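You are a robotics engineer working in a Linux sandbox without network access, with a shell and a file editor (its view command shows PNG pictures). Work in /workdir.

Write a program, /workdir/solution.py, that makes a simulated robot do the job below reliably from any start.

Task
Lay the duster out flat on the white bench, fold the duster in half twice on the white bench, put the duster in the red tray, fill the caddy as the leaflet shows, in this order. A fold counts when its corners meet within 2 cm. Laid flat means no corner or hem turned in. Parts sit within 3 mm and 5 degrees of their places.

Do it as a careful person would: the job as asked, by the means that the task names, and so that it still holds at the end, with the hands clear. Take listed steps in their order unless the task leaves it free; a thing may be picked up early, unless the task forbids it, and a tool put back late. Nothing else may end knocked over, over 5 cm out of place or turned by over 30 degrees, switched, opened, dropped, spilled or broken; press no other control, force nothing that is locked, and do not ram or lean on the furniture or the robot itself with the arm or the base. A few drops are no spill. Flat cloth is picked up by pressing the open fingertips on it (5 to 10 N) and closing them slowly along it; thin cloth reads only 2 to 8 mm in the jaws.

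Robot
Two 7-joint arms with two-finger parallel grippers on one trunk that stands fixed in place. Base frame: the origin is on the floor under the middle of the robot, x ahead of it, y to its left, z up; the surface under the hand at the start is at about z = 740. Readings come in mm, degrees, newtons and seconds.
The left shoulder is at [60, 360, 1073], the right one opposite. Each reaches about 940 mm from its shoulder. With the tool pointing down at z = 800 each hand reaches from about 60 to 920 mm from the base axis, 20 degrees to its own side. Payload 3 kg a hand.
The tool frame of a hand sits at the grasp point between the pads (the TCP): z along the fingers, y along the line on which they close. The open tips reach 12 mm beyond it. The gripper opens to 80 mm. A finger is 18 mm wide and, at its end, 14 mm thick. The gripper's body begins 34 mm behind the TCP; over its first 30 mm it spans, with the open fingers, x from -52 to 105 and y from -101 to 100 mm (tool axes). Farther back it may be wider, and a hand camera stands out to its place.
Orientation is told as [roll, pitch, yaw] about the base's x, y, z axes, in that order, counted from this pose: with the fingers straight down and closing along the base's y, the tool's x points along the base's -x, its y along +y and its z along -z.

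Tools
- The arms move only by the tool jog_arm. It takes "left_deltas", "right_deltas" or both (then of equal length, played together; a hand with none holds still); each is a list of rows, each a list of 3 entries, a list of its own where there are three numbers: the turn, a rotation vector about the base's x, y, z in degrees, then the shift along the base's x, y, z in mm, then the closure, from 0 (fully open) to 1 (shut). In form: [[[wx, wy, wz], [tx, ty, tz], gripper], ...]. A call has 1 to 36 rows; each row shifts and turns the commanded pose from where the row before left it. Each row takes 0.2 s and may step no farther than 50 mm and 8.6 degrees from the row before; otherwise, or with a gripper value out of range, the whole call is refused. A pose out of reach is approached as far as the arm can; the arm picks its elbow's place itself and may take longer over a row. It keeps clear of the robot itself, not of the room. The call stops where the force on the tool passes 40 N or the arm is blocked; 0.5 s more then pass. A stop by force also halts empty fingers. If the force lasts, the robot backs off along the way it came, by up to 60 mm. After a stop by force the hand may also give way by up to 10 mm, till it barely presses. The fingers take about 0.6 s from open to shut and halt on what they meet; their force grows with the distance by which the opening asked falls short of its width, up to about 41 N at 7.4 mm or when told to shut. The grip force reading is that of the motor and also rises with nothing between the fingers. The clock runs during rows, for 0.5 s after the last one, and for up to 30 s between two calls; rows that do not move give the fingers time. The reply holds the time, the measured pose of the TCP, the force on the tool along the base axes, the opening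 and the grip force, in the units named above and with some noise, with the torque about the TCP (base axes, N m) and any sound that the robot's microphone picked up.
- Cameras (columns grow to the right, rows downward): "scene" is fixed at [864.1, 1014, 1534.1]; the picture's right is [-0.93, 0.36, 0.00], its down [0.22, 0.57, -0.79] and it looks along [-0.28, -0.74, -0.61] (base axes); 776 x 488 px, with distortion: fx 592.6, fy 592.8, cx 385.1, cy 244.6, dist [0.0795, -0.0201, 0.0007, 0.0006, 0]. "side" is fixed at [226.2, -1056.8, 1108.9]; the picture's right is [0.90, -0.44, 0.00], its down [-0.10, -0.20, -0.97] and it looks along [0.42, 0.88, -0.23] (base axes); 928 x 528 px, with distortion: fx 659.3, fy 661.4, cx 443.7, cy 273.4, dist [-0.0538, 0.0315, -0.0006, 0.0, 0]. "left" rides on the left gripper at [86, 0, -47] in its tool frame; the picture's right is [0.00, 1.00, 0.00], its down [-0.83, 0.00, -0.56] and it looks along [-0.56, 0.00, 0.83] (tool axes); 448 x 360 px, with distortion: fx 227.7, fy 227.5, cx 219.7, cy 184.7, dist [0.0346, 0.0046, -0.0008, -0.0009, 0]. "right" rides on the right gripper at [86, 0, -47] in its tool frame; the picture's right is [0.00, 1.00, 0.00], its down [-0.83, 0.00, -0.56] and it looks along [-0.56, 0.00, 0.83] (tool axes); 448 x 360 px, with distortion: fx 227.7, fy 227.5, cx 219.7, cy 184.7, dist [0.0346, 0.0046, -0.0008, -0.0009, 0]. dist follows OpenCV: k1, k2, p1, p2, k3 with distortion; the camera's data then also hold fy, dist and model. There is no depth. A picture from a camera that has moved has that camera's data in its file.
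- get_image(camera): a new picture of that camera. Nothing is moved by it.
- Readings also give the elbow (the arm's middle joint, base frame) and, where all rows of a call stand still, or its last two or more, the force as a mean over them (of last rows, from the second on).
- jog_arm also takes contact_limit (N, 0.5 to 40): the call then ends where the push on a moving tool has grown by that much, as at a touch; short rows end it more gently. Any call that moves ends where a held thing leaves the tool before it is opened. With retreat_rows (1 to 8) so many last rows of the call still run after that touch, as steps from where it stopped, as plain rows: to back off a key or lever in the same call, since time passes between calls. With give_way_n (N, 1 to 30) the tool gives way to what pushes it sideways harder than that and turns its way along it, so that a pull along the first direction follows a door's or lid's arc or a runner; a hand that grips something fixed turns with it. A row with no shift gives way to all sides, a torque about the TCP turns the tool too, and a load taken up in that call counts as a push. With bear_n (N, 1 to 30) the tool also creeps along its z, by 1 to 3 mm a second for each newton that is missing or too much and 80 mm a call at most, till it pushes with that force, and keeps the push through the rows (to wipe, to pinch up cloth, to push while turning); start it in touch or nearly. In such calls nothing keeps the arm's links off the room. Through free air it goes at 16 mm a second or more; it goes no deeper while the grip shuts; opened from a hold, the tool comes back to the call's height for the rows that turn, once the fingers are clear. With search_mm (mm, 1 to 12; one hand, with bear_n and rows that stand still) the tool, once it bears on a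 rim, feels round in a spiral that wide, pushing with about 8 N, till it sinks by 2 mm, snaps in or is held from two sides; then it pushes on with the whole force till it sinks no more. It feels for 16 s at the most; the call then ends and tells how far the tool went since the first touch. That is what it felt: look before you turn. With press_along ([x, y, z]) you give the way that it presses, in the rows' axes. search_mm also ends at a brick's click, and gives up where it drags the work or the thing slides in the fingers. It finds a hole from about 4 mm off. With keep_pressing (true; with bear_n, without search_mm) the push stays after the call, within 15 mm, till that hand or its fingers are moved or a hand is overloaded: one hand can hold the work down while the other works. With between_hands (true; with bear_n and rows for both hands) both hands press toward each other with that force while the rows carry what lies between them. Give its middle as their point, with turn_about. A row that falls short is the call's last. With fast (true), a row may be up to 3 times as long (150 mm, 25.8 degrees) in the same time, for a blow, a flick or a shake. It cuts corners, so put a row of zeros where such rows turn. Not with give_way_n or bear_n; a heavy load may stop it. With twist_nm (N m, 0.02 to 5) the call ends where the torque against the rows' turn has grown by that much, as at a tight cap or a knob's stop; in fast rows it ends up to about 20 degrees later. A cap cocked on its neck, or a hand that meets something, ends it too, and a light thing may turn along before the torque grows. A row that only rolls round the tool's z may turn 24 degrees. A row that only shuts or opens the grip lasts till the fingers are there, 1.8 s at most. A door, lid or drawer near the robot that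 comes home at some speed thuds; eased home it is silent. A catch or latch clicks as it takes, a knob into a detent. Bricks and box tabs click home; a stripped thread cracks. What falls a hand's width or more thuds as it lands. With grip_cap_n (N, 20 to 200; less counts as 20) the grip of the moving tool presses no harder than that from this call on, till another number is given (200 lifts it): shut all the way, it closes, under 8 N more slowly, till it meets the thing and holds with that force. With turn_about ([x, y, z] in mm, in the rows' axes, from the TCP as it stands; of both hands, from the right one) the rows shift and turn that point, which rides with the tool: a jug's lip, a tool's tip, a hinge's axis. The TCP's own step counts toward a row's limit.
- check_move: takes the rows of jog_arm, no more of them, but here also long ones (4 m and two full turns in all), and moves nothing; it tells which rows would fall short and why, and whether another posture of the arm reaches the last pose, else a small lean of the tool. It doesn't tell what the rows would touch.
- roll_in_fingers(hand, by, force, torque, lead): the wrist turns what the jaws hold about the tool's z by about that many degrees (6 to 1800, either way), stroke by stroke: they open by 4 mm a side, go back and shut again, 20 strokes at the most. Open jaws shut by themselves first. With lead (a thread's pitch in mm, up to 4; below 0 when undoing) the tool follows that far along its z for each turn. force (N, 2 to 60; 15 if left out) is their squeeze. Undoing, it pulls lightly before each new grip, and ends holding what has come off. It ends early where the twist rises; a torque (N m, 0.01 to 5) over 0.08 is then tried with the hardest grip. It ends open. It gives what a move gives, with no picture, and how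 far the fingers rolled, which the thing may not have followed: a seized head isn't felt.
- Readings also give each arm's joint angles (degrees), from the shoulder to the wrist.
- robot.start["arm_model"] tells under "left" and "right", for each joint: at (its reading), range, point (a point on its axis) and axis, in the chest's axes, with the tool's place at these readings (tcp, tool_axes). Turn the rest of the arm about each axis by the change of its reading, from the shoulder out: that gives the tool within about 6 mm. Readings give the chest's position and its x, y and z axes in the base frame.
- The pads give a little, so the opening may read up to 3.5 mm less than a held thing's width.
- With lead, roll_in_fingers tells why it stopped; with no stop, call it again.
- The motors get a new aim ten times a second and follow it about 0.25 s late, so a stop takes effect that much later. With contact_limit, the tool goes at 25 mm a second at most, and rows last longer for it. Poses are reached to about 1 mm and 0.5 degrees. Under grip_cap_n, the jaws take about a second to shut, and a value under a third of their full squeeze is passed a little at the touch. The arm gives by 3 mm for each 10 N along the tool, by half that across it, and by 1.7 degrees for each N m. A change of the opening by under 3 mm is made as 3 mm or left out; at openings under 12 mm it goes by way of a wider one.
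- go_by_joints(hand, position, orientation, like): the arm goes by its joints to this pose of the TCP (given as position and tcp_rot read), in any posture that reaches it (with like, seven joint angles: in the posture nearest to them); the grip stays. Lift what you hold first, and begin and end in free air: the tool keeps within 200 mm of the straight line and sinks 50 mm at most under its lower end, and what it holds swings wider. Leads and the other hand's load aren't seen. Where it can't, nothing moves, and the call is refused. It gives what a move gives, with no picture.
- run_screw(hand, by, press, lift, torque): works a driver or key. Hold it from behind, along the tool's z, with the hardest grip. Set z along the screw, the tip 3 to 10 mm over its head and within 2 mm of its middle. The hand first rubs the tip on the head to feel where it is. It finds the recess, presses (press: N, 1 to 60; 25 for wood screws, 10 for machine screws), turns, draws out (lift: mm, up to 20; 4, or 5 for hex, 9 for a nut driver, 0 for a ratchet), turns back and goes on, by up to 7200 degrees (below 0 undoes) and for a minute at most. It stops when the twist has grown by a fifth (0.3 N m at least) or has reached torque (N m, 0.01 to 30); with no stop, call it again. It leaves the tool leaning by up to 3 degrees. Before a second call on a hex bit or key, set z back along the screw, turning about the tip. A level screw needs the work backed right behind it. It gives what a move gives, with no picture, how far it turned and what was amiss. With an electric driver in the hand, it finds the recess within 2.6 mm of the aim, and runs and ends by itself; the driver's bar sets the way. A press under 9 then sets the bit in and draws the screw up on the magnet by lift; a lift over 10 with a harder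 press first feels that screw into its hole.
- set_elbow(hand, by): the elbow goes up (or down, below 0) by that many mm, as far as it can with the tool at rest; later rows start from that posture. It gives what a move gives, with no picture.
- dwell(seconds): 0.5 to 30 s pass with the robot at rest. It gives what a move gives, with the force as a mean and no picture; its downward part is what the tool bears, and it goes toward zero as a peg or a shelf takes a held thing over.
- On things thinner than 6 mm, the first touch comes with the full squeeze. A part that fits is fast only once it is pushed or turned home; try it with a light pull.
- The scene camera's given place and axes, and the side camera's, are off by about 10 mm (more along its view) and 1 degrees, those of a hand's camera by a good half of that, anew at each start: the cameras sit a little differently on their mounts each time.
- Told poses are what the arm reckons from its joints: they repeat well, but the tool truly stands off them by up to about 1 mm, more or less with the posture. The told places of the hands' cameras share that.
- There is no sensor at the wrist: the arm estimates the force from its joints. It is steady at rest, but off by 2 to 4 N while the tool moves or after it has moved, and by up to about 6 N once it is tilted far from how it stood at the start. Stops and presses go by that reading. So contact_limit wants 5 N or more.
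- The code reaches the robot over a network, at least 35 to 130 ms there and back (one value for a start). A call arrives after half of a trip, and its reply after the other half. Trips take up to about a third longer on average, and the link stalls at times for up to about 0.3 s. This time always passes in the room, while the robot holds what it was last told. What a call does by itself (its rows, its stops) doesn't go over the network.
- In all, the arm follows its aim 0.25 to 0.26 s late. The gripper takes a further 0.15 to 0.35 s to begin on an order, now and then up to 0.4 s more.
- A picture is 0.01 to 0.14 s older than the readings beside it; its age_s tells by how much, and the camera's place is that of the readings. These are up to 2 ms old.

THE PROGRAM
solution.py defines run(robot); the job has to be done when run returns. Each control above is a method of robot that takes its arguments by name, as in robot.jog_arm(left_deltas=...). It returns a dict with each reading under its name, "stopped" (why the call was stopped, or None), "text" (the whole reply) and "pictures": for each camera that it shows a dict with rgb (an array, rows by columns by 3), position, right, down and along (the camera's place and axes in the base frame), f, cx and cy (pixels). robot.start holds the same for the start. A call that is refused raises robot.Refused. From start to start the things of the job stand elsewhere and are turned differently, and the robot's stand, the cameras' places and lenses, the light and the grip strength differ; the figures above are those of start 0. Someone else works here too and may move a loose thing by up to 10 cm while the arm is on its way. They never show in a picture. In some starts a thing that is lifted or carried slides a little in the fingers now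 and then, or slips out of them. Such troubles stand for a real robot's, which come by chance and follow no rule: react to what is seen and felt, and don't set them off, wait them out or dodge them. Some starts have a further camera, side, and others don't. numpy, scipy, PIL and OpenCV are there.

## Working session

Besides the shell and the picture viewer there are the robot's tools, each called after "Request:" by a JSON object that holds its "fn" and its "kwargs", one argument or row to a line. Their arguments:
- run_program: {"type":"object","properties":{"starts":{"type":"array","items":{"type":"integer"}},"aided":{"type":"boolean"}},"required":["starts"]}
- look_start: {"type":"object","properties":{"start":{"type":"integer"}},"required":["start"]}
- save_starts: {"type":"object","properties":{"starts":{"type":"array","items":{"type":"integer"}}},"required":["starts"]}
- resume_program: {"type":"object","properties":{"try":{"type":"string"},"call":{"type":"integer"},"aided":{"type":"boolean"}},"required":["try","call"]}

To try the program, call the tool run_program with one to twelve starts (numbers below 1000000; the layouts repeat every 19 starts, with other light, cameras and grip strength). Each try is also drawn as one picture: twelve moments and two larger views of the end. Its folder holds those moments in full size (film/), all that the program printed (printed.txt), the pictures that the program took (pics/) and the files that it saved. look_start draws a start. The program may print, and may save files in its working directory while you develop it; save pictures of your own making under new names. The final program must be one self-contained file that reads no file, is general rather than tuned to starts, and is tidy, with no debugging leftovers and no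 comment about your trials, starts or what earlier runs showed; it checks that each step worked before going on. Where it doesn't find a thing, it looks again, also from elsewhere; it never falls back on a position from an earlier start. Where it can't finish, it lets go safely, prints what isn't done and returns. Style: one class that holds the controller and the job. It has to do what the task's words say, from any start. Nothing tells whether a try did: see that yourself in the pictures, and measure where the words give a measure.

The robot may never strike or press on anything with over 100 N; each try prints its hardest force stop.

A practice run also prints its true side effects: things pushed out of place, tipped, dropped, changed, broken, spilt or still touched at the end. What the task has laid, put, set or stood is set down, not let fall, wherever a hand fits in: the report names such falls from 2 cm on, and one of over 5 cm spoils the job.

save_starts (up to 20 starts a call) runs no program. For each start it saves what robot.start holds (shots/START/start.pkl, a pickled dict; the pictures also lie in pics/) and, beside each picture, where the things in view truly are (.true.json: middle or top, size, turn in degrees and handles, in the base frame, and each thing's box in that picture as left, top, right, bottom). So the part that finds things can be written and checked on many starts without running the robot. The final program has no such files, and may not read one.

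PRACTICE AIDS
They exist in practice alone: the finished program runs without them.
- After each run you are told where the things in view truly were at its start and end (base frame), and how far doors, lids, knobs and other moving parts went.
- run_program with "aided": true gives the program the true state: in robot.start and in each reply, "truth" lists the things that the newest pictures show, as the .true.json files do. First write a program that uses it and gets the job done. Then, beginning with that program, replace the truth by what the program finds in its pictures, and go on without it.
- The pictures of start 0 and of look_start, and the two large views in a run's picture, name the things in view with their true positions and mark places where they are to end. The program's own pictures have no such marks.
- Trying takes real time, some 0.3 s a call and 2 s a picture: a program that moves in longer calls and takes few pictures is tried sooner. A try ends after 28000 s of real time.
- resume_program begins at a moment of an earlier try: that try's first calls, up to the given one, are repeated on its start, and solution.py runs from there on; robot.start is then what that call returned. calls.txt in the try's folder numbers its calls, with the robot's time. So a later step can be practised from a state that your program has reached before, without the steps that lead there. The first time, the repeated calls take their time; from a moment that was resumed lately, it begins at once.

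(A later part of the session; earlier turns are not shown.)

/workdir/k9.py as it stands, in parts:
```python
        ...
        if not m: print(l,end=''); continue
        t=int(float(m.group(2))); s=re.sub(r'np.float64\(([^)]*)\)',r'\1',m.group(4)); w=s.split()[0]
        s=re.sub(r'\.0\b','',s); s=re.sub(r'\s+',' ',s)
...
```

View /workdir/v/a.png

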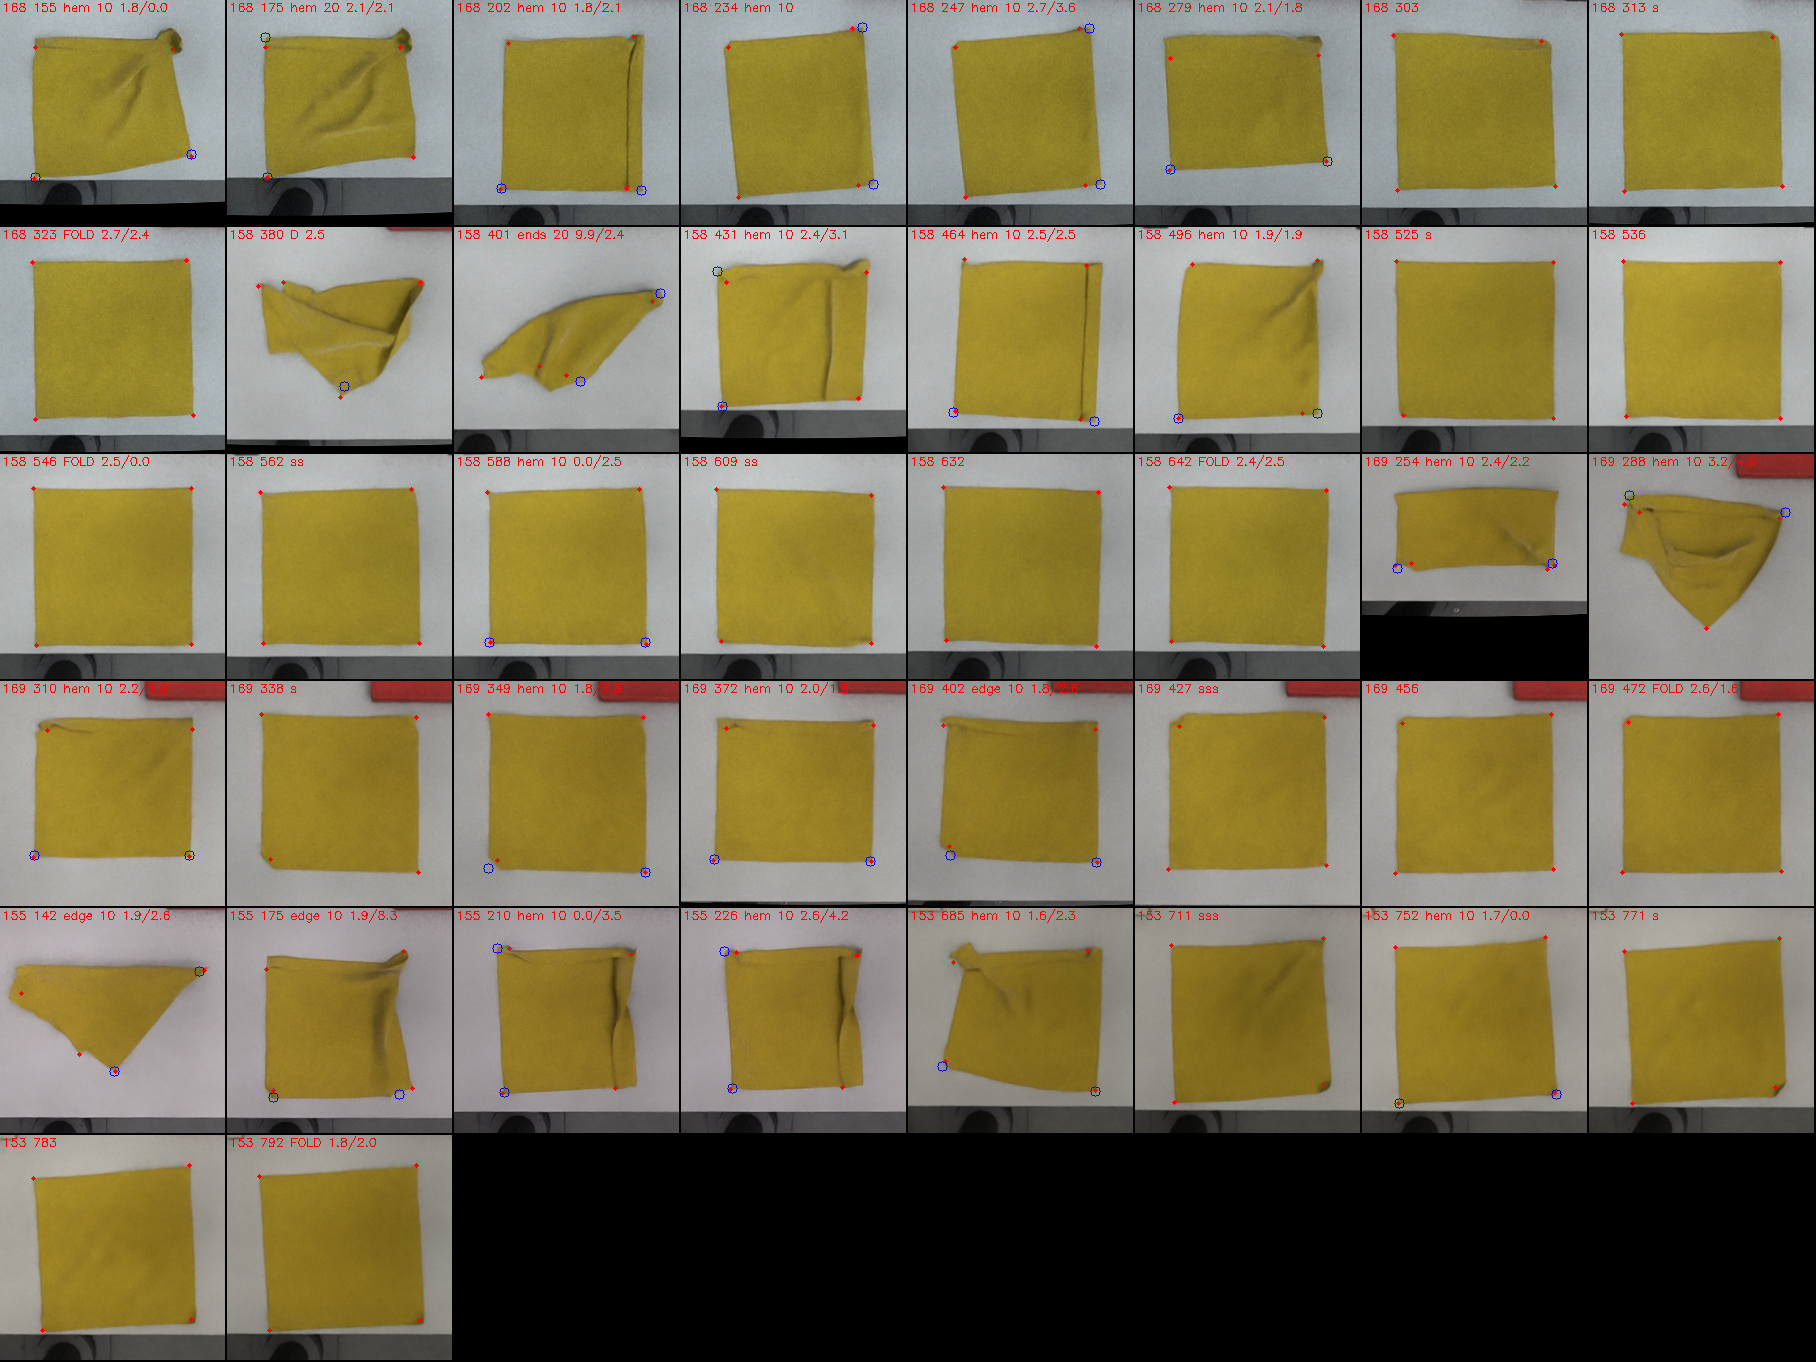

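```bash
cd /workdir && python3 g8.py 051 6 165:300:380 165:610:653 152:770:825 168:390:430 158:215:232 169:195:230; grep -E "STAGE|LAYER|hem (left|right)|pinched|corners|STOP|SHORT|set_down" runs/051_start165/log.txt | awk -F'|' '{split($1,a," "); t=a[length(a)]; if ((t>309 && t<345)||(t>619&&t<650)) print}' | sed 's/np.float64//g' | cut -c1-210; grep -E "STAGE|LAYER|hem (left|right)|pinched|corners|STOP|SHORT|set_down" runs/051_start152/log.txt runs/051_start168/log.txt -h | awk -F'|' '{split($1,a," "); t=a[length(a)]; if ((t>778 && t<800)||(t>394&&t<415)) print}' | sed 's/np.float64//g' | cut -c1-210
```

```text
[181 313.6|1655] hem left ((-0.4), (-0.0), 'eff [[14.8, 5.1], [-8.1, 16.4]]')
[182 313.6|1659] hem right ((0.5), (-3.5), 'eff []')
[186 320.4|1702] pinched {'left': 2.5, 'right': 2.9}
[187 320.4|1706] LAYER False [[370, -75, 745], [660, -49, 756], [707, -100, 741], [382, -86, 744]] [662.0, -59.0, 769.0]
[188 320.4|1711] STAGE pinched [[370, -75, 745], [660, -49, 756], [707, -100, 741], [382, -86, 744]] [[662, -59, 769], [679, -201, 768]] [2.5, 2.9]
[191 324.6|1748] corners [[2.6, -6.3], [1.5, -0.4]] -9
[193 326.1|1766] STAGE placed [[369, -76, 745], [404, -78, 756], [441, -124, 758], [381, -86, 744]] [[402, -88, 768], [413, -230, 768]] [2.5, 2.9]
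[352 623.1|2949] hem left ((-2.5), (0.0), 'eff [[-4.9, 10.7], [16.2, 7.5]]')
[353 623.1|2953] hem right ((-1.9), (-3.5), 'eff []')
[358 631.2|2998] pinched {'left': 2.5, 'right': 2.9}
[359 631.2|3002] LAYER False [[375, -68, 745], [668, -55, 756], [699, -83, 786], [385, -91, 747]] [669.0, -62.0, 768.0]
[360 631.2|3005] STAGE pinched [[375, -68, 745], [668, -55, 756], [699, -83, 786], [385, -91, 747]] [[669, -62, 768], [680, -205, 770]] [2.5, 2.9]
[363 635.5|3042] corners [[2.7, -6.9], [-7.2, 8.7]] -13
[365 637.1|3053] STAGE placed [[377, -68, 746], [411, -72, 756], [421, -104, 776], [380, -92, 743]] [[408, -80, 768], [401, -222, 768]] [2.5, 2.9]
[438 781.1|3552] hem left ((5.5), (0.0), 'eff [[6.3, 12.5], [17.4, 10.1]]')
[439 781.1|3555] hem right ((-1.0), (0.0), 'eff []')
[444 789.1|3581] pinched {'left': 3.4, 'right': 2.3}
[445 789.1|3585] LAYER False [[638, -43, 765], [639, -54, 777], [357, -51, 750], [351, -65, 751]] [638.0, -52.0, 769.0]
[446 789.1|3588] STAGE pinched [[638, -43, 765], [639, -54, 777], [357, -51, 750], [351, -65, 751]] [[638, -52, 769], [656, -186, 768]] [3.4, 2.3]
[449 793.4|3615] corners [[7.8, -3.6], [-4.5, 11.8]] -12
[451 794.9|3626] STAGE placed [[386, -59, 766], [384, -70, 777], [356, -53, 749], [352, -65, 752]] [[386, -69, 768], [385, -205, 768]] [3.3, 2.3]
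[220 397.9|1971] hem left ((0.0), (0.0), 'eff [[22.3, 11.7], [23.5, 9.8]]')
[221 397.9|1975] hem right ((-1.4), (0.0), 'eff []')
[226 405.8|2023] pinched {'left': 3.3, 'right': 3.3}
[227 405.8|2028] LAYER False [[369, -71, 741], [652, -43, 750], [652, -45, 774], [378, -70, 743]] [652.0, -52.0, 770.0]
[228 405.8|2032] STAGE pinched [[369, -71, 741], [652, -43, 750], [652, -45, 774], [378, -70, 743]] [[652, -52, 770], [680, -186, 769]] [3.3, 3.3]
[231 410.0|2067] corners [[-6.8, -2.8], [5.1, -1.9]] 1
[232 411.2|2074] SHORT {'left': ([426.0, -78.0, 798.0], [399.0, -83.0, 768.0]), 'right': ([436.0, -214.0, 790.0], [420.0, -218.0, 768.0])} ['row 2 (row 2: the arm would meet the other arm; short by 10.0 mm and 
[232 411.2|2074] set_down right
[234 414.4|2089] SHORT {'left': ([426.0, -78.0, 897.0], [420.0, 230.0, 1080.0])} ['row 3 (row 3: the arm would meet the other arm; short by 23.0 mm and 0.0 degrees)']
[442 794.6|3426] STOP stopped in row 2 (right hand): the force on the tool passed its limit at 40 N (the reading [ 442. -326.  755.] [-0.4, -1.2, 4.3]
```

View /workdir/v/a.png

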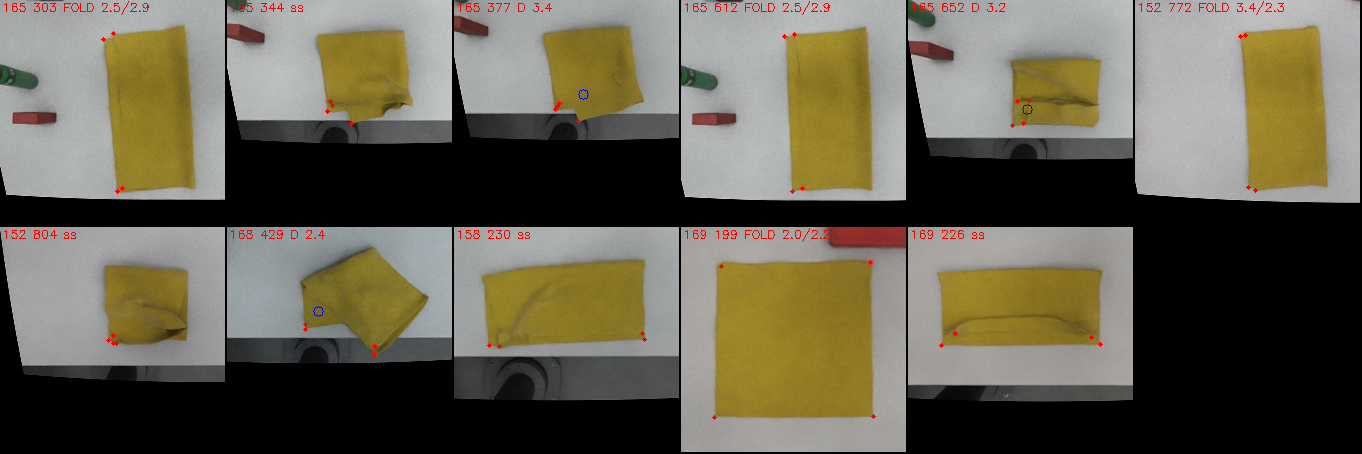

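```bash
cd /workdir && wc -l src/*.py && cat src/f_cloth.py
```

```text
   200 src/a_head.py
   136 src/b_motion.py
   212 src/c_see.py
   160 src/d_survey.py
   129 src/e_shape.py
   559 src/f_cloth.py
   238 src/g_caddy.py
    57 src/h_main.py
  1691 total

    # ---------------------------------------------------------------- handling cloth

    @staticmethod
    def out_for(hand, place, closing):
        """The side for the camera, across the closing line, that leaves the wrist the most play."""
        out = np.cross(UP, unit(closing))
        return -out if out @ ray(heading(place - SHOULDER[hand]) + MID_YAW[hand]) > 0 else out

    def workable(self, hand, place, turn, opening=50):
        return (self.in_range(hand, place, turn) and place[0] > self.near_edge + 8 and place[1] > self.right_edge + 8 and
                self.clearance(at(place, TOUCH), turn, opening, self.skins('tray')) > 12 and
                self.clearance(at(place, TOUCH + 3), turn, opening, posed(TRAY_WALLS, self.things['tray'][1])) > 3)

    def unhindered(self, ways):
        """Whether the hands keep clear of everything that stands on the bench along their (place, turn) marks."""
        standing = self.skins('tray')
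        return all(self.clearance(start[0] + (end[0] - start[0]) * share, end[1], 40, standing) > 12
                   for way in ways.values() for start, end in zip(way, way[1:]) for share in (0.33, 0.67, 1))

    @staticmethod
    def descent(spots, opening=50):
        """The ways down to just over each hand's (place, turn, drift)."""
        return {h: [(at(place + at(turn[:, 0], 0) * 25 * (len(spots) - 1), 885), turn, 1 - opening / 80), (place + (TOUCH + 24) * UP,)]
                for h, (place, turn, _) in spots.items()}

    def bear(self, places, opening, push):
        """Brings the hovering fingertips down on the cloth until they bear on it."""
        wanted = {h: np.clip(self.load(h), -5, 5) + push for h in places}
        self.move({h: [(place + (TOUCH + z) * UP,) for z in (14, 5, 0, -push / 3)] for h, place in places.items()}, 12, rest=2)
        for _ in range(4):
            self.note('press', {h: (float(self.place(h)[2]), float(round(self.load(h) - wanted[h], 1))) for h in places})
            if all(abs(self.load(h) - wanted[h]) < 2.5 for h in places) or (self.now['stopped'] and not opening):
                break
            self.shift({h: UP * np.clip(0.38 * (self.load(h) - wanted[h]), -3, 2.5) for h in places}, rest=2)

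    def press(self, spots, opening, push, insets=()):
        """Takes the hands to their spots and bears on the cloth there; tells whether they got there.

        A hand with an inset first looks at the edge under it and comes down that far inside it."""
        ways = {h: [REST[h]] for h in HANDS} | self.descent(spots, opening)
        if not self.move({h: [self.risen(h, 885)] + way for h, way in ways.items()}, rest=2, fast=True):
            return False
        places = {h: place for h, (place, _, _) in spots.items()}
        for hand in insets:
            inward = unit(spots[hand][2])
            step = self.hem_offset(hand, places[hand] - inward * insets[hand], inward)
            self.note('hem', hand, None if step is None else (round(step @ inward, 1), round(np.cross(inward, step)[2], 1), self.probe('hem', places[hand] + step, inward)))
            if step is None:
                return False
            places[hand] = places[hand] + step
        self.bear(places, opening, push)
        return True

    def gather(self, drifts, opening):
        """Shuts the bearing fingers while each tool goes along its drift, and lifts what they took a little."""
        self.jog({h: [[[0, 0, 0], (drift / 6 * (k < 7)).tolist(), min(1.0, 1 - opening / 80 * (1 - k / 6))] for k in range(1, 10)]
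                  for h, drift in drifts.items()})
        if max(self.width(h) for h in drifts) > 5:
            self.jaws(dict.fromkeys(drifts, 0))
        self.move({h: (self.place(h) + 20 * UP, None, 1.0) for h in drifts}, rest=1)
        self.note('pinched', {h: self.width(h) for h in drifts})

    def put_back(self, drifts, opening):
        self.shift({h: -12 * UP for h in drifts})
        self.let_go({h: -drift for h, drift in drifts.items()}, opening)

    def pinch(self, spots, insets=(), singly=(), wholly=(), push=8, opening=50, dip=0.0):
        """Presses the open fingertips on the cloth and gathers it; tells whether every hand holds what it should.

        At an edge, the finger that travels is lower by the angle `dip`. The hands in `singly` have to take one layer
        only, those in `wholly` all layers, for which they dip more. After a failure the next bite is made to differ."""
        self.fumbles += 1
        drifts = {h: drift for h, (_, _, drift) in spots.items()}
        dipped = {h: (place, tipped(turn, -drift, dip * (h in insets) + 2.5 * (h in wholly)), drift) for h, (place, turn, drift) in spots.items()}
        if not self.press(dipped, opening, push, insets):
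            return False
        self.gather(drifts, opening)
        for hand, harder in product(wholly, (4, 8)):
            if self.holds(hand) and not self.layer_left(hand, drifts[hand]):
                break
            self.put_back({hand: drifts[hand]}, opening)
            self.bear({hand: at(self.place(hand), 0)}, opening, push + harder)
            self.gather({hand: drifts[hand]}, opening)
        thick = any(self.width(h) > ONE_LAYER for h in singly)
        if all(self.holds(h) for h in spots) and not thick:
            self.fumbles, self.bite = 0, 0
            return True
        self.bite += 3 * (self.bite < 8)
        self.stale += thick
        self.put_back(drifts, opening - 6)
        return False

    def smooth(self, corner, outward, depth):
        """Holds the cloth down with one finger, so far inside a corner, while the other sweeps outward over it."""
        opening = min(80.0, depth + 10)
        for veer in (0, 30, -30):
            way = ray(heading(outward) + veer)
            place = corner - way * depth
            spots = {'right': (place, tipped(facing(self.out_for('right', place, way)), way, -2), STILL)}
            if (self.workable('right', place + way * opening / 2, spots['right'][1], opening) and self.in_range('right', *spots['right'][:2]) and
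                    self.reachable(self.descent(spots, 0))):
                self.note('smooth', corner.round(), round(depth), veer)
                if self.press(spots, 0, 6):
                    step = self.turn('right')[:, 1] * np.sign(self.turn('right')[:, 1] @ way) * opening / 16
                    end = self.place('right') + 8 * step + UP
                    if not self.jog({'right': [[[0, 0, 0], (step * (1 < k < 10)).tolist(), 1 - opening / 80 * min(1, k / 8)] for k in range(1, 11)]}):
                        self.move({'right': (end,)}, opening / 6, rest=1)
                return

    def let_go(self, drifts, opening=44.0):
        self.jog({h: [[[0, 0, 0], (drift / 4 * (k < 5)).tolist(), 1 - opening / 80 * min(1, k / 4)] for k in range(1, 7)]
                  for h, drift in drifts.items()})

    @staticmethod
    def line(left, right):
        """The middle, course and span of the line from the right hand to the left."""
        return (left + right) / 2, 100 + wrap(heading(left - right) - 100), gap(left, right)

    def carriage(self, left, right, stations, lean):
        """The ways that take both hands from these places through (middle, course, span) stations, cloth unstrained."""
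        ways, last = {h: [] for h in HANDS}, self.line(left, right)
        for station in stations:
            for share in np.linspace(0, 1, 2 + int(abs(station[1] - last[1]) / 14))[1:]:
                middle, course, span = (a + (b - a) * share for a, b in zip(last, station))
                for hand, out in zip(HANDS, (ray(course), -ray(course))):
                    ways[hand].append((middle + out * span / 2, facing(out, lean)))
            last = station
        return ways

    def carry(self, stations, lean, step):
        done = self.move(self.carriage(self.place('left'), self.place('right'), stations, lean), step)
        return done and all(self.holds(h) for h in HANDS)

    def can_carry(self, spots, stations, lean):
        ways = self.carriage(spots['left'][0], spots['right'][0], stations, lean)
        return self.reachable({h: down + ways[h] for h, down in self.descent(spots).items()})

    def trail(self, hand, top=1215.0):
        """Lets the duster hang from one hand and draws it over the bench, so that a corner trails."""
        here = self.place(hand)
        if hand == 'right' and gap(self.things['tray'][1], self.parking) < 40:
            start, end, out = self.zone + (-125, 135, 0), np.array([self.zone[0] + 105, self.right_edge + 60, 0]), ray(-50)
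        else:
            start, end, out = self.zone + (-110, 60, 0), self.zone + (90, 90, 0), ACROSS if hand == 'left' else -ACROSS
        aside = at((here[0], min(here[1], self.zone[1] + 10)), max(here[2], 830))
        self.move({hand: [(aside,), (at(start + (40, -60, 0), top - 70), facing(out)), (at(start, top),)]})
        self.move({hand: [(at(start + (end - start) * share, z),) for share, z in ((0.05, top - 40), (0.4, top - 150), (0.88, 830), (1, 772))]}, 42)
        self.let_go({hand: STILL})
        return end

    def set_down(self):
        """Lays the duster on the bench with one hand after a two-handed carry has gone wrong."""
        holder = next((h for h in ('right', 'left') if self.holds(h)), None)
        self.note('set_down', holder)
        for hand in HANDS:
            if hand != holder:
                self.jaws({hand: 50}, 2)
                self.move({hand: [self.risen(hand, 1000), REST[hand]]})
        if holder:
            self.trail(holder, 1130.0)

    # ---------------------------------------------------------------- laying the duster flat

    def draw_out(self, outline, last_hold):
        """Lifts the duster by the tip that lies farthest from `last_hold`; returns where it was let go, or None."""
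        middle, holds = outline.mean(0), []
        for index in range(0, len(outline), 3):
            inward = unit(outline[np.linalg.norm(outline - outline[index], axis=1) < 60].mean(0) - outline[index] +
                          np.cross(UP, outline[(index + 8) % len(outline)] - outline[index - 8]) * 0.2)
            place = outline[index] + inward * (18 if self.fumbles % 2 else 40)
            if self.depth_in(outline, place + inward * 20) > 5:
                tip = outline[index]
                worth = gap(tip, middle) + 0.3 * (middle[1] - tip[1]) if last_hold is None else gap(tip, last_hold)
                holds.append((worth + self.luck.uniform(0, 4 + 25 * self.fumbles), place, facing(self.out_for('right', place, inward)), inward * 25))
        for _, *spot in sorted(holds, key=lambda hold: -hold[0]):
            if self.workable('right', *spot[:2]) and self.reachable(self.descent({'right': spot})):
                self.note('draw_out', spot[0].round())
                return self.trail('right') if self.pinch({'right': spot}) else None
        return None

    def hand_spots(self, ends, inward, leans, opening=50):
        """The ways in which both hands, each with one of its leans, can take hold at the (point, margin, inset) ends of a line."""
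        out, choices = unit(ends[0][0] - ends[1][0]), []
        for hand, (point, margin, inset, *_), way, own in zip(HANDS, ends, (out, -out), leans):
            place = point - way * margin + inward * (inset + 25 - opening / 2)
            choices.append([(place, facing(way, lean), inward * opening / 2) for lean in own if self.workable(hand, place, facing(way, lean), opening)])
        return [dict(zip(HANDS, pair)) for pair in product(choices[0][:3], choices[1][:1] + choices[1][1:][-1:])]

    def inset(self):
        """How far inside a hem the hand takes hold; farther after a miss."""
        return 5.2 + self.bite / 2

    def top_hem(self, outline):
        """The corners of the upper layer's hem, where the duster lies folded once."""
        box = self.frame(outline)
        if box is not None and 0.42 < self.spread(outline) < 0.62 and gap(box[0], box[1]) > SIDE - 40:
            a, b = max(box[:2], box[2:], key=lambda side: side.sum(0) @ self.open_side)
            for margin in (13, 45):
                yield 90 - margin, [(corner, margin + self.bite, 7, True) for corner in (a, b)], ray(heading(b - a) + 90)

    def near_hem(self, outline):
        """The near hem of a duster that lies open but for a corner; laid from there, it is turned over."""
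        box = self.frame(outline)
        if box is not None and self.spread(outline) > 0.9:
            box = self.side_first(box, -AHEAD)
            sides, dents = self.flaws(outline, box, 0)
            if np.abs(sides).max() < 26 and 12 < dents[:2].max() < 36:
                ends = [(corner, 13 + self.bite + 1.7 * dent * (dent > 9), self.inset(), False) for corner, dent in zip(box[:2], dents)]
                yield self.luck.uniform(55, 100), ends, ray(heading(box[1] - box[0]) + 90)

    def whole_hems(self, outline):
        """Pairs of square corners that have a whole hem between them, each with its worth."""
        spread = self.spread(outline)
        corners = [c for c in self.corners(outline) if 62 < c['angle'] < 118 and spread > 0.44]
        for a, b in permutations(corners, 2):
            length, course = gap(a['tip'], b['tip']), heading(b['tip'] - a['tip'])
            between = np.roll(outline, -a['index'], 0)[:(b['index'] - a['index']) % len(outline)]
            skew = abs(wrap(heading(a['on']) - course)), abs(wrap(heading(-b['back']) - course))
            if SIDE - 50 < length < SIDE + 15 and max(skew) < 25 and np.abs(np.cross(ray(course), between - a['tip'])[:, 2]).max() < 32:
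                flaws = sum(abs(c['angle'] - 90) / 2 + max(0, 70 - c['run']) / 4 + c['blunt'] for c in (a, b))
                inward = ray(course + 90)
                worth = 58 + 120 * max(0.0, spread - 0.7) - abs(length - SIDE) / 2 - sum(skew) / 2 - flaws + (10 if spread > 0.55 else 90) * (inward[0] - 1)
                for margin in (13, 45):
                    yield worth + self.luck.uniform(0, 14) - margin / 2, [(c['tip'], margin + self.bite, self.inset(), spread < 0.55) for c in (a, b)], inward

    def part_hems(self, outline):
        """Long straight edges that trailed when the duster was last laid; of two layers only one may be taken."""
        square, pointed = (20, self.inset() + 2, self.spread(outline) < 0.7), (25, 8, False)
        for corner in self.corners(outline):
            for way in (-1, 1):
                run, along, _ = self.straight(outline, corner['index'], way, SIDE + 40, 10)
                inward = np.cross(UP, along * way)
                for length in np.arange(min(run, SIDE), 175 + square[0], -25.0) if inward[0] > 0.2 and run < SIDE + 25 else ():
                    last = corner['tip'] + along * length
                    holds = (pointed if corner['angle'] < 65 else square,
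< truncated lines 247-326 >
...n; returns where it then lies."""
        spread = self.spread(outline)
        if not self.fumbles:
            self.stale = self.stale + 1 if spread < min(self.widest + 0.04, 0.8) else 0
        self.widest = max(self.widest, spread)
        self.note('spread %.2f' % spread, 'stale', self.stale, 'draws', self.draws, 'fumbles', self.fumbles)
        if self.fumbles > 5:
            tried = False
        elif self.open_side is not None and self.fumbles < 2 and self.lay_out(self.top_hem(outline), 'hem'):
            tried = True
        elif self.draws:
            ready = self.fumbles < 2 and (self.draws > 1 or np.linalg.norm(outline - self.last_hold, axis=1).max() > 390)
            tried = ready and (self.lay_out(self.flanks(outline, self.last_hold), 'ends') or self.lay_out(self.far_ends(outline), 'ends'))
        else:
            tried = spread > 0.38 and self.stale < 2 and (self.lay_out([*self.whole_hems(outline), *self.near_hem(outline)], 'hem') or
                                                          self.lay_out(self.part_hems(outline), 'edge') or
                                                          self.lay_out(self.far_ends(outline), 'ends'))
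        if not tried:
            end = self.draw_out(outline, self.last_hold)
            if end is not None:
                self.last_hold, self.draws, self.widest, self.open_side = end, self.draws + 1, 0.0, None
                return self.zone - 70 * ACROSS
        elif not self.fumbles:
            self.last_hold, self.draws, self.open_side = self.zone + 250 * AHEAD, 0, None
            return self.zone
        return outline.mean(0)

    # ---------------------------------------------------------------- folding and stowing

    @staticmethod
    def side_first(box, way):
        """The box's corners, counter-clockwise, beginning with the side that faces `way`."""
        return np.roll(box, -np.argmax((box + np.roll(box, -1, 0)) @ way), 0)

    @staticmethod
    def shear(box):
        """By how much the box's first diagonal is longer than its second."""
        return gap(box[0], box[2]) - gap(box[1], box[3])

    def square_up(self, box):
        """Draws the shorter diagonal of the flat duster longer with a fingertip on each of its ends."""
        ends = sorted(box[1::2] if self.shear(box) > 0 else box[::2], key=lambda corner: -corner[1])
        way = unit(ends[0] - ends[1])
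        spots = {h: (end - way * side * 32, facing(ACROSS * side, 6), way * side) for h, end, side in zip(HANDS, ends, (1, -1))}
        self.note('square_up', round(self.shear(box)))
        if not (all(self.workable(h, *spots[h][:2], 0) for h in HANDS) and self.reachable(self.descent(spots, 0)) and self.press(spots, 0, 6)):
            return False
        return self.shift({h: out * (abs(self.shear(box)) / 5 + 3.8) for h, (_, _, out) in spots.items()}, step=3, rest=1)

    def slew(self, box, goal, course, period, level=0.0, lead=0.0):
        """Presses the open fingertips on the duster, so far ahead of its middle, and slides it to `goal`, its first side along `course`."""
        swing, ahead = spin(wrap(course - heading(box[1] - box[0]), period) * UP), unit(goal - box.mean(0)) * lead
        start, end = box.mean(0) + ahead, goal + swing @ ahead
        far = {h: max(gap(p, SHOULDER[h]) for p in (start, end)) for h in HANDS}
        hand = 'left' if far['left'] < 750 and min(gap(p, SHOULDER['right']) for p in (start, end)) < 470 else 'right'
        turn = min((facing(ray(heading(box[1] - box[0]) + a)) for a in (90, 270)),
                   key=lambda turn: max(self.wound(hand, start, turn), self.wound(hand, end, swing @ turn)))
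        self.note('slew', hand, start.round(), end.round(), round(heading(swing[:, 0])))
        if self.press({hand: (at(start, level), turn, STILL)}, 80, 8):
            pose = at(end, self.place(hand)[2]), swing @ turn
            for _ in range(3):
                if self.jog(self.rows({hand: pose}, 10, 7)[0]):
                    break

    @staticmethod
    def arc(start, goal, turn, folds):
        """The marks along which a hand takes its corner over, leaning the way it goes toward the end."""
        way = goal - at(start, 0)
        return [(at(start + way * share, TOUCH + rise), tipped(turn, way, 15 * max(0.0, 2 * share - 1))) for share, rise in ARCS[folds]]

    def fold_plan(self, box, folds):
        """How both hands can lay the far edge on the near one, or None."""
        far_right, far_left, near_left, near_right = self.side_first(box, AHEAD)
        inward, along = unit(near_left + near_right - far_left - far_right), unit(near_left - near_right)
        margin, inset = (13, 11) if folds else (13 + self.bite, self.inset())
        corners = {'left': (near_left, -along, -inward), 'right': (near_right, along, -inward)}
        aims = {h: along * margin + back * (inset + 22 - 3 * folds) for h, (_, along, back) in corners.items()}
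        leans = ((0, 6, 10, 20), (10, 6, 0, 20)) if folds else ((10, 6, 0, 20),) * 2
        for opening in (50, 36):
            for spots in self.hand_spots([(far_left, margin, inset), (far_right, margin, inset)], inward, leans, opening):
                arcs = {h: self.arc(spots[h][0], corners[h][0] + aims[h], spots[h][1], folds) for h in HANDS}
                if self.unhindered(arcs) and self.reachable({h: down + arcs[h] for h, down in self.descent(spots).items()}):
                    return spots, opening, inset + 25 - opening / 2, corners, aims
        self.note('NOFOLD', folds, box[:, :2].round().tolist())
        return None

    def fold(self, folds, spots, opening, inset, corners, aims):
        """Takes the far corners over; shortly before it lays them down, each hand looks where the corner under it now lies."""
        self.note('FOLDING', folds, 'inset', inset, 'opening', opening, 'lean %.0f' % np.linalg.norm(self.split('left', *spots['left'][:2])[0]))
        if not self.pinch(spots, dict.fromkeys(HANDS, inset), wholly=HANDS[:folds], push=8 + 4 * folds, opening=opening, dip=2 - folds):
            return False
        starts = {h: self.place(h) for h in HANDS}
        self.laid('pinched', None)
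        if self.move({h: self.arc(starts[h], corners[h][0] + aims[h], spots[h][1], folds)[:-2] for h in HANDS}, 22, rest=1):
            left, right = (self.corner_near(h, *corners[h]) + aims[h] for h in HANDS)
            self.note('corners', [(g - corners[h][0] - aims[h])[:2].round(1).tolist() for h, g in zip(HANDS, (left, right))], round(gap(left, right) - gap(*starts.values())))
            strain = unit(left - right) * (gap(left, right) - gap(*starts.values())) / 2
            self.move({h: self.arc(starts[h], goal, spots[h][1], folds)[-2:] for h, goal in zip(HANDS, (left - strain * (1 - folds), right + strain * (1 + folds)))}, 18)
        if self.place('right')[2] < TOUCH + 25 and all(self.holds(h) for h in HANDS):
            self.laid('placed', None)
            self.let_go({h: -corners[h][2] * 8 for h in HANDS}, 36)
            self.move({h: [(self.place(h) + 30 * UP,), (self.place(h) + 80 * UP + 30 * AHEAD, spots[h][1])] for h in HANDS})
        else:
            self.set_down()
        return True

    def examine(self, near, folds, level=0.0):
        """Looks at the duster; returns its outline and, if that is about right for so many folds, its corners and their dents."""
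        distance, height = VIEWS[folds]
        outline = self.see_duster(near, distance, height + level)
        box = self.frame(outline)
        if box is None:
            return outline, None, None
        sides, dents = self.flaws(outline, box, folds)
        self.note('sheet', box[:, :2].round().astype(int).tolist(), 'folds', folds, sides.round(), dents.round(1), 'shear', round(self.shear(box)), 'creases', self.creases(outline, height + level))
        return (outline, None, None) if np.abs(sides).max() > 26 or dents.max() > 32 else (outline, box, dents)

    def neat(self, outline, box, folds, level=0.0):
        """Whether the duster, as just seen, lies well with so many folds; its own corners are judged the most strictly."""
        sides, dents = self.flaws(outline, box, folds)
        own = dents[np.argsort(box @ self.open_side)[folds - 3:]] if folds else dents
        return (np.abs(sides).max() < (11, 14.5, 11)[folds] and np.ptp(sides) < (22, 19, 15)[folds] and
                dents.max() < 13 + level and own.max() < (13, 7.2, 9.3)[folds] and
                self.creases(outline, VIEWS[folds][1] + level) < (9999, 250, 450 + 30 * level)[folds])

    def smooth_corners(self, box, depths):
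        for k, depth in depths.items():
            self.smooth(box[k], unit(box[k] - box[k - 1]) + unit(box[k] - box[k - 3]), depth)

    def flatten(self, near):
        """Looks at the duster and, if it lies about flat, smooths and squares it; returns its outline and, if it is flat, its corners."""
        outline, box, dents = self.examine(near, 0)
        worst = math.inf
        for rounds in range(3):
            if box is None:
                return outline, None
            rough = {k: np.clip(2 * dent + 28, 48, 78) for k, dent in enumerate(dents) if dent > 6 + 3 * rounds and rounds < 2}
            if dents.max() > max(13, worst - 2):
                break
            worst = dents.max()
            self.smooth_corners(box, rough)
            if not rough and not (abs(self.shear(box)) > 7 and worst < 13 and self.square_up(box)):
                break
            outline, box, dents = self.examine(box.mean(0), 0)
        return outline, box if box is not None and self.neat(outline, box, 0) else None

    def dress(self, near, folds, way):
        """Smooths the two corners of the folded duster that lie toward `way`; returns its outline and, if it lies well, its corners."""
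        outline, box, _ = self.examine(near, folds)
        if box is not None:
            self.smooth_corners(box, dict.fromkeys(np.argsort(box @ way)[-2:], 66))
            outline, box, _ = self.examine(box.mean(0), folds)
        return outline, box if box is not None and self.neat(outline, box, folds) else None

    def folding_places(self, folds):
        """The middles and courses at which the duster, with so many folds, has room to be folded again."""
        roomy = np.array([(1, -1, 0), (1, 1, 0), (-1, 1, 0), (-1, -1, 0)]) * (np.array(SIZES[folds] + (0,)) / 2 + 6)
        for course, x, y in product((0, 12, 22), (0, -15), (0, -25, 20, -50)):
            goal = self.zone + (x, folds * SIDE / 4 + y, 0)
            if self.fold_plan(goal + roomy @ spin(course * UP).T, folds):
                yield goal, course
        yield self.zone + (0, folds * SIDE / 4, 0), 0

    def turn_half(self, outline, box):
        """Slides the halved duster round to where both hands can fold it again, its hems to the left; returns its outline and corners."""
        for goal, course in islice(self.folding_places(1), 3):
            self.slew(np.roll(box, 2 * ((box[0] - box[3]) @ (ACROSS - AHEAD) > 0), 0), goal, course, 360)
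            self.open_side = ACROSS
            outline, box, _ = self.examine(goal, 1)
            if box is None or (abs(unit(box[1] - box[0])[0]) > 0.85 and self.fold_plan(box, 1)):
                return outline, box
        return outline, None

    def fold_twice(self, outline, box):
        """Folds the flat duster twice, checking each fold; returns its last outline and, if all went well, its corners."""
        for folds in (0, 1):
            for _ in range(4):
                if box is None:
                    return outline, None
                self.draws, self.widest, plan = 0, 0.0, self.fold_plan(box, folds)
                if plan and self.fold(folds, *plan):
                    break
                if not plan:
                    self.slew(box, *next(self.folding_places(folds)), 90 * (1 + folds), lead=70 * (1 - folds))
                outline, box = self.dress(box.mean(0), 1, AHEAD) if folds else self.flatten(box.mean(0))
            else:
                return outline, None
            self.open_side = folds * ACROSS - AHEAD
            outline, box = self.dress(box.mean(0) - SIDE / 4 * AHEAD, folds + 1, self.open_side - AHEAD)
            if box is not None and not folds:
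                outline, box = self.turn_half(outline, box)
        return outline, box

    def fold_duster(self, near):
        """Works the duster open and folds it, over and over, until it lies well folded; returns its corners."""
        self.draws, self.widest, self.last_hold, self.open_side = 0, 0.0, None, None
        while self.now['time'] < TIME_FOR_DUSTER:
            outline, box = self.flatten(near)
            if box is not None:
                self.fumbles = self.bite = 0
                outline, box = self.fold_twice(outline, box)
                self.fumbles = self.bite = 0
            if box is not None:
                return box
            near = self.open_up(outline)
        raise GiveUp('the duster could not be laid flat and folded')

    def draw_in(self, packet):
        """Draws the packet by its closed corner over the tray's corner and into the tray; tells whether the hand took hold."""
        tip = packet[np.argmin(packet @ self.open_side)]
        outward = unit(tip - packet.mean(0))
        place = tip - outward * (20 + self.bite) + 2 * UP
        turn = facing(self.out_for('right', place, outward))
        self.note('draw_in', tip.round())
        if not self.pinch({'right': (place, turn, -outward * 25)}, push=12):
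            return False
        tray = self.things['tray'][1]
        way = ray(tray[2] - 42)
        end, turn = at(tray, 0) + ray(tray[2] - 45) * 78, spin(wrap(tray[2] - 39 - heading(outward)) * UP) @ turn
        self.move({'right': [(at(self.place('right') + outward * 25, 850),)] +
                            [(at(end - way * back, z), turn) for back, z in ((265, 850), (125, 850), (35, 798), (0, 774))]}, 20)
        self.let_go({'right': way * 8}, 36)
        return True

    def stow(self, packet):
        """Brings the tray and the packet corner to corner and lays the packet in it; tells whether it lies there well folded."""
        spot = np.array([self.zone[0] + 160, self.parking[1], 0])
        start = spot + (150 + SIDE / 4) * (ACROSS - AHEAD)
        self.slew(packet, start, 0, 90)
        self.slide_tray(spot)
        for _ in range(4):
            packet = self.examine(start, 2)[1]
            if packet is None or self.draw_in(packet):
                break
        for nudges in range(3):
            tray = self.see_tray()[0]
            outline, packet, _ = self.examine(tray, 2, FLOOR)
            reach = np.abs((outline - at(tray, 0)) @ spin(tray[2] * UP)).max()
            self.note('in tray', round(reach))
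            if packet is None or reach > 160:
                return False
            if reach < 114 or nudges == 2:
                return reach < 123 and self.neat(outline, packet, 2, FLOOR)
            self.slew(packet, at(tray, 0), tray[2], 90, FLOOR)
```

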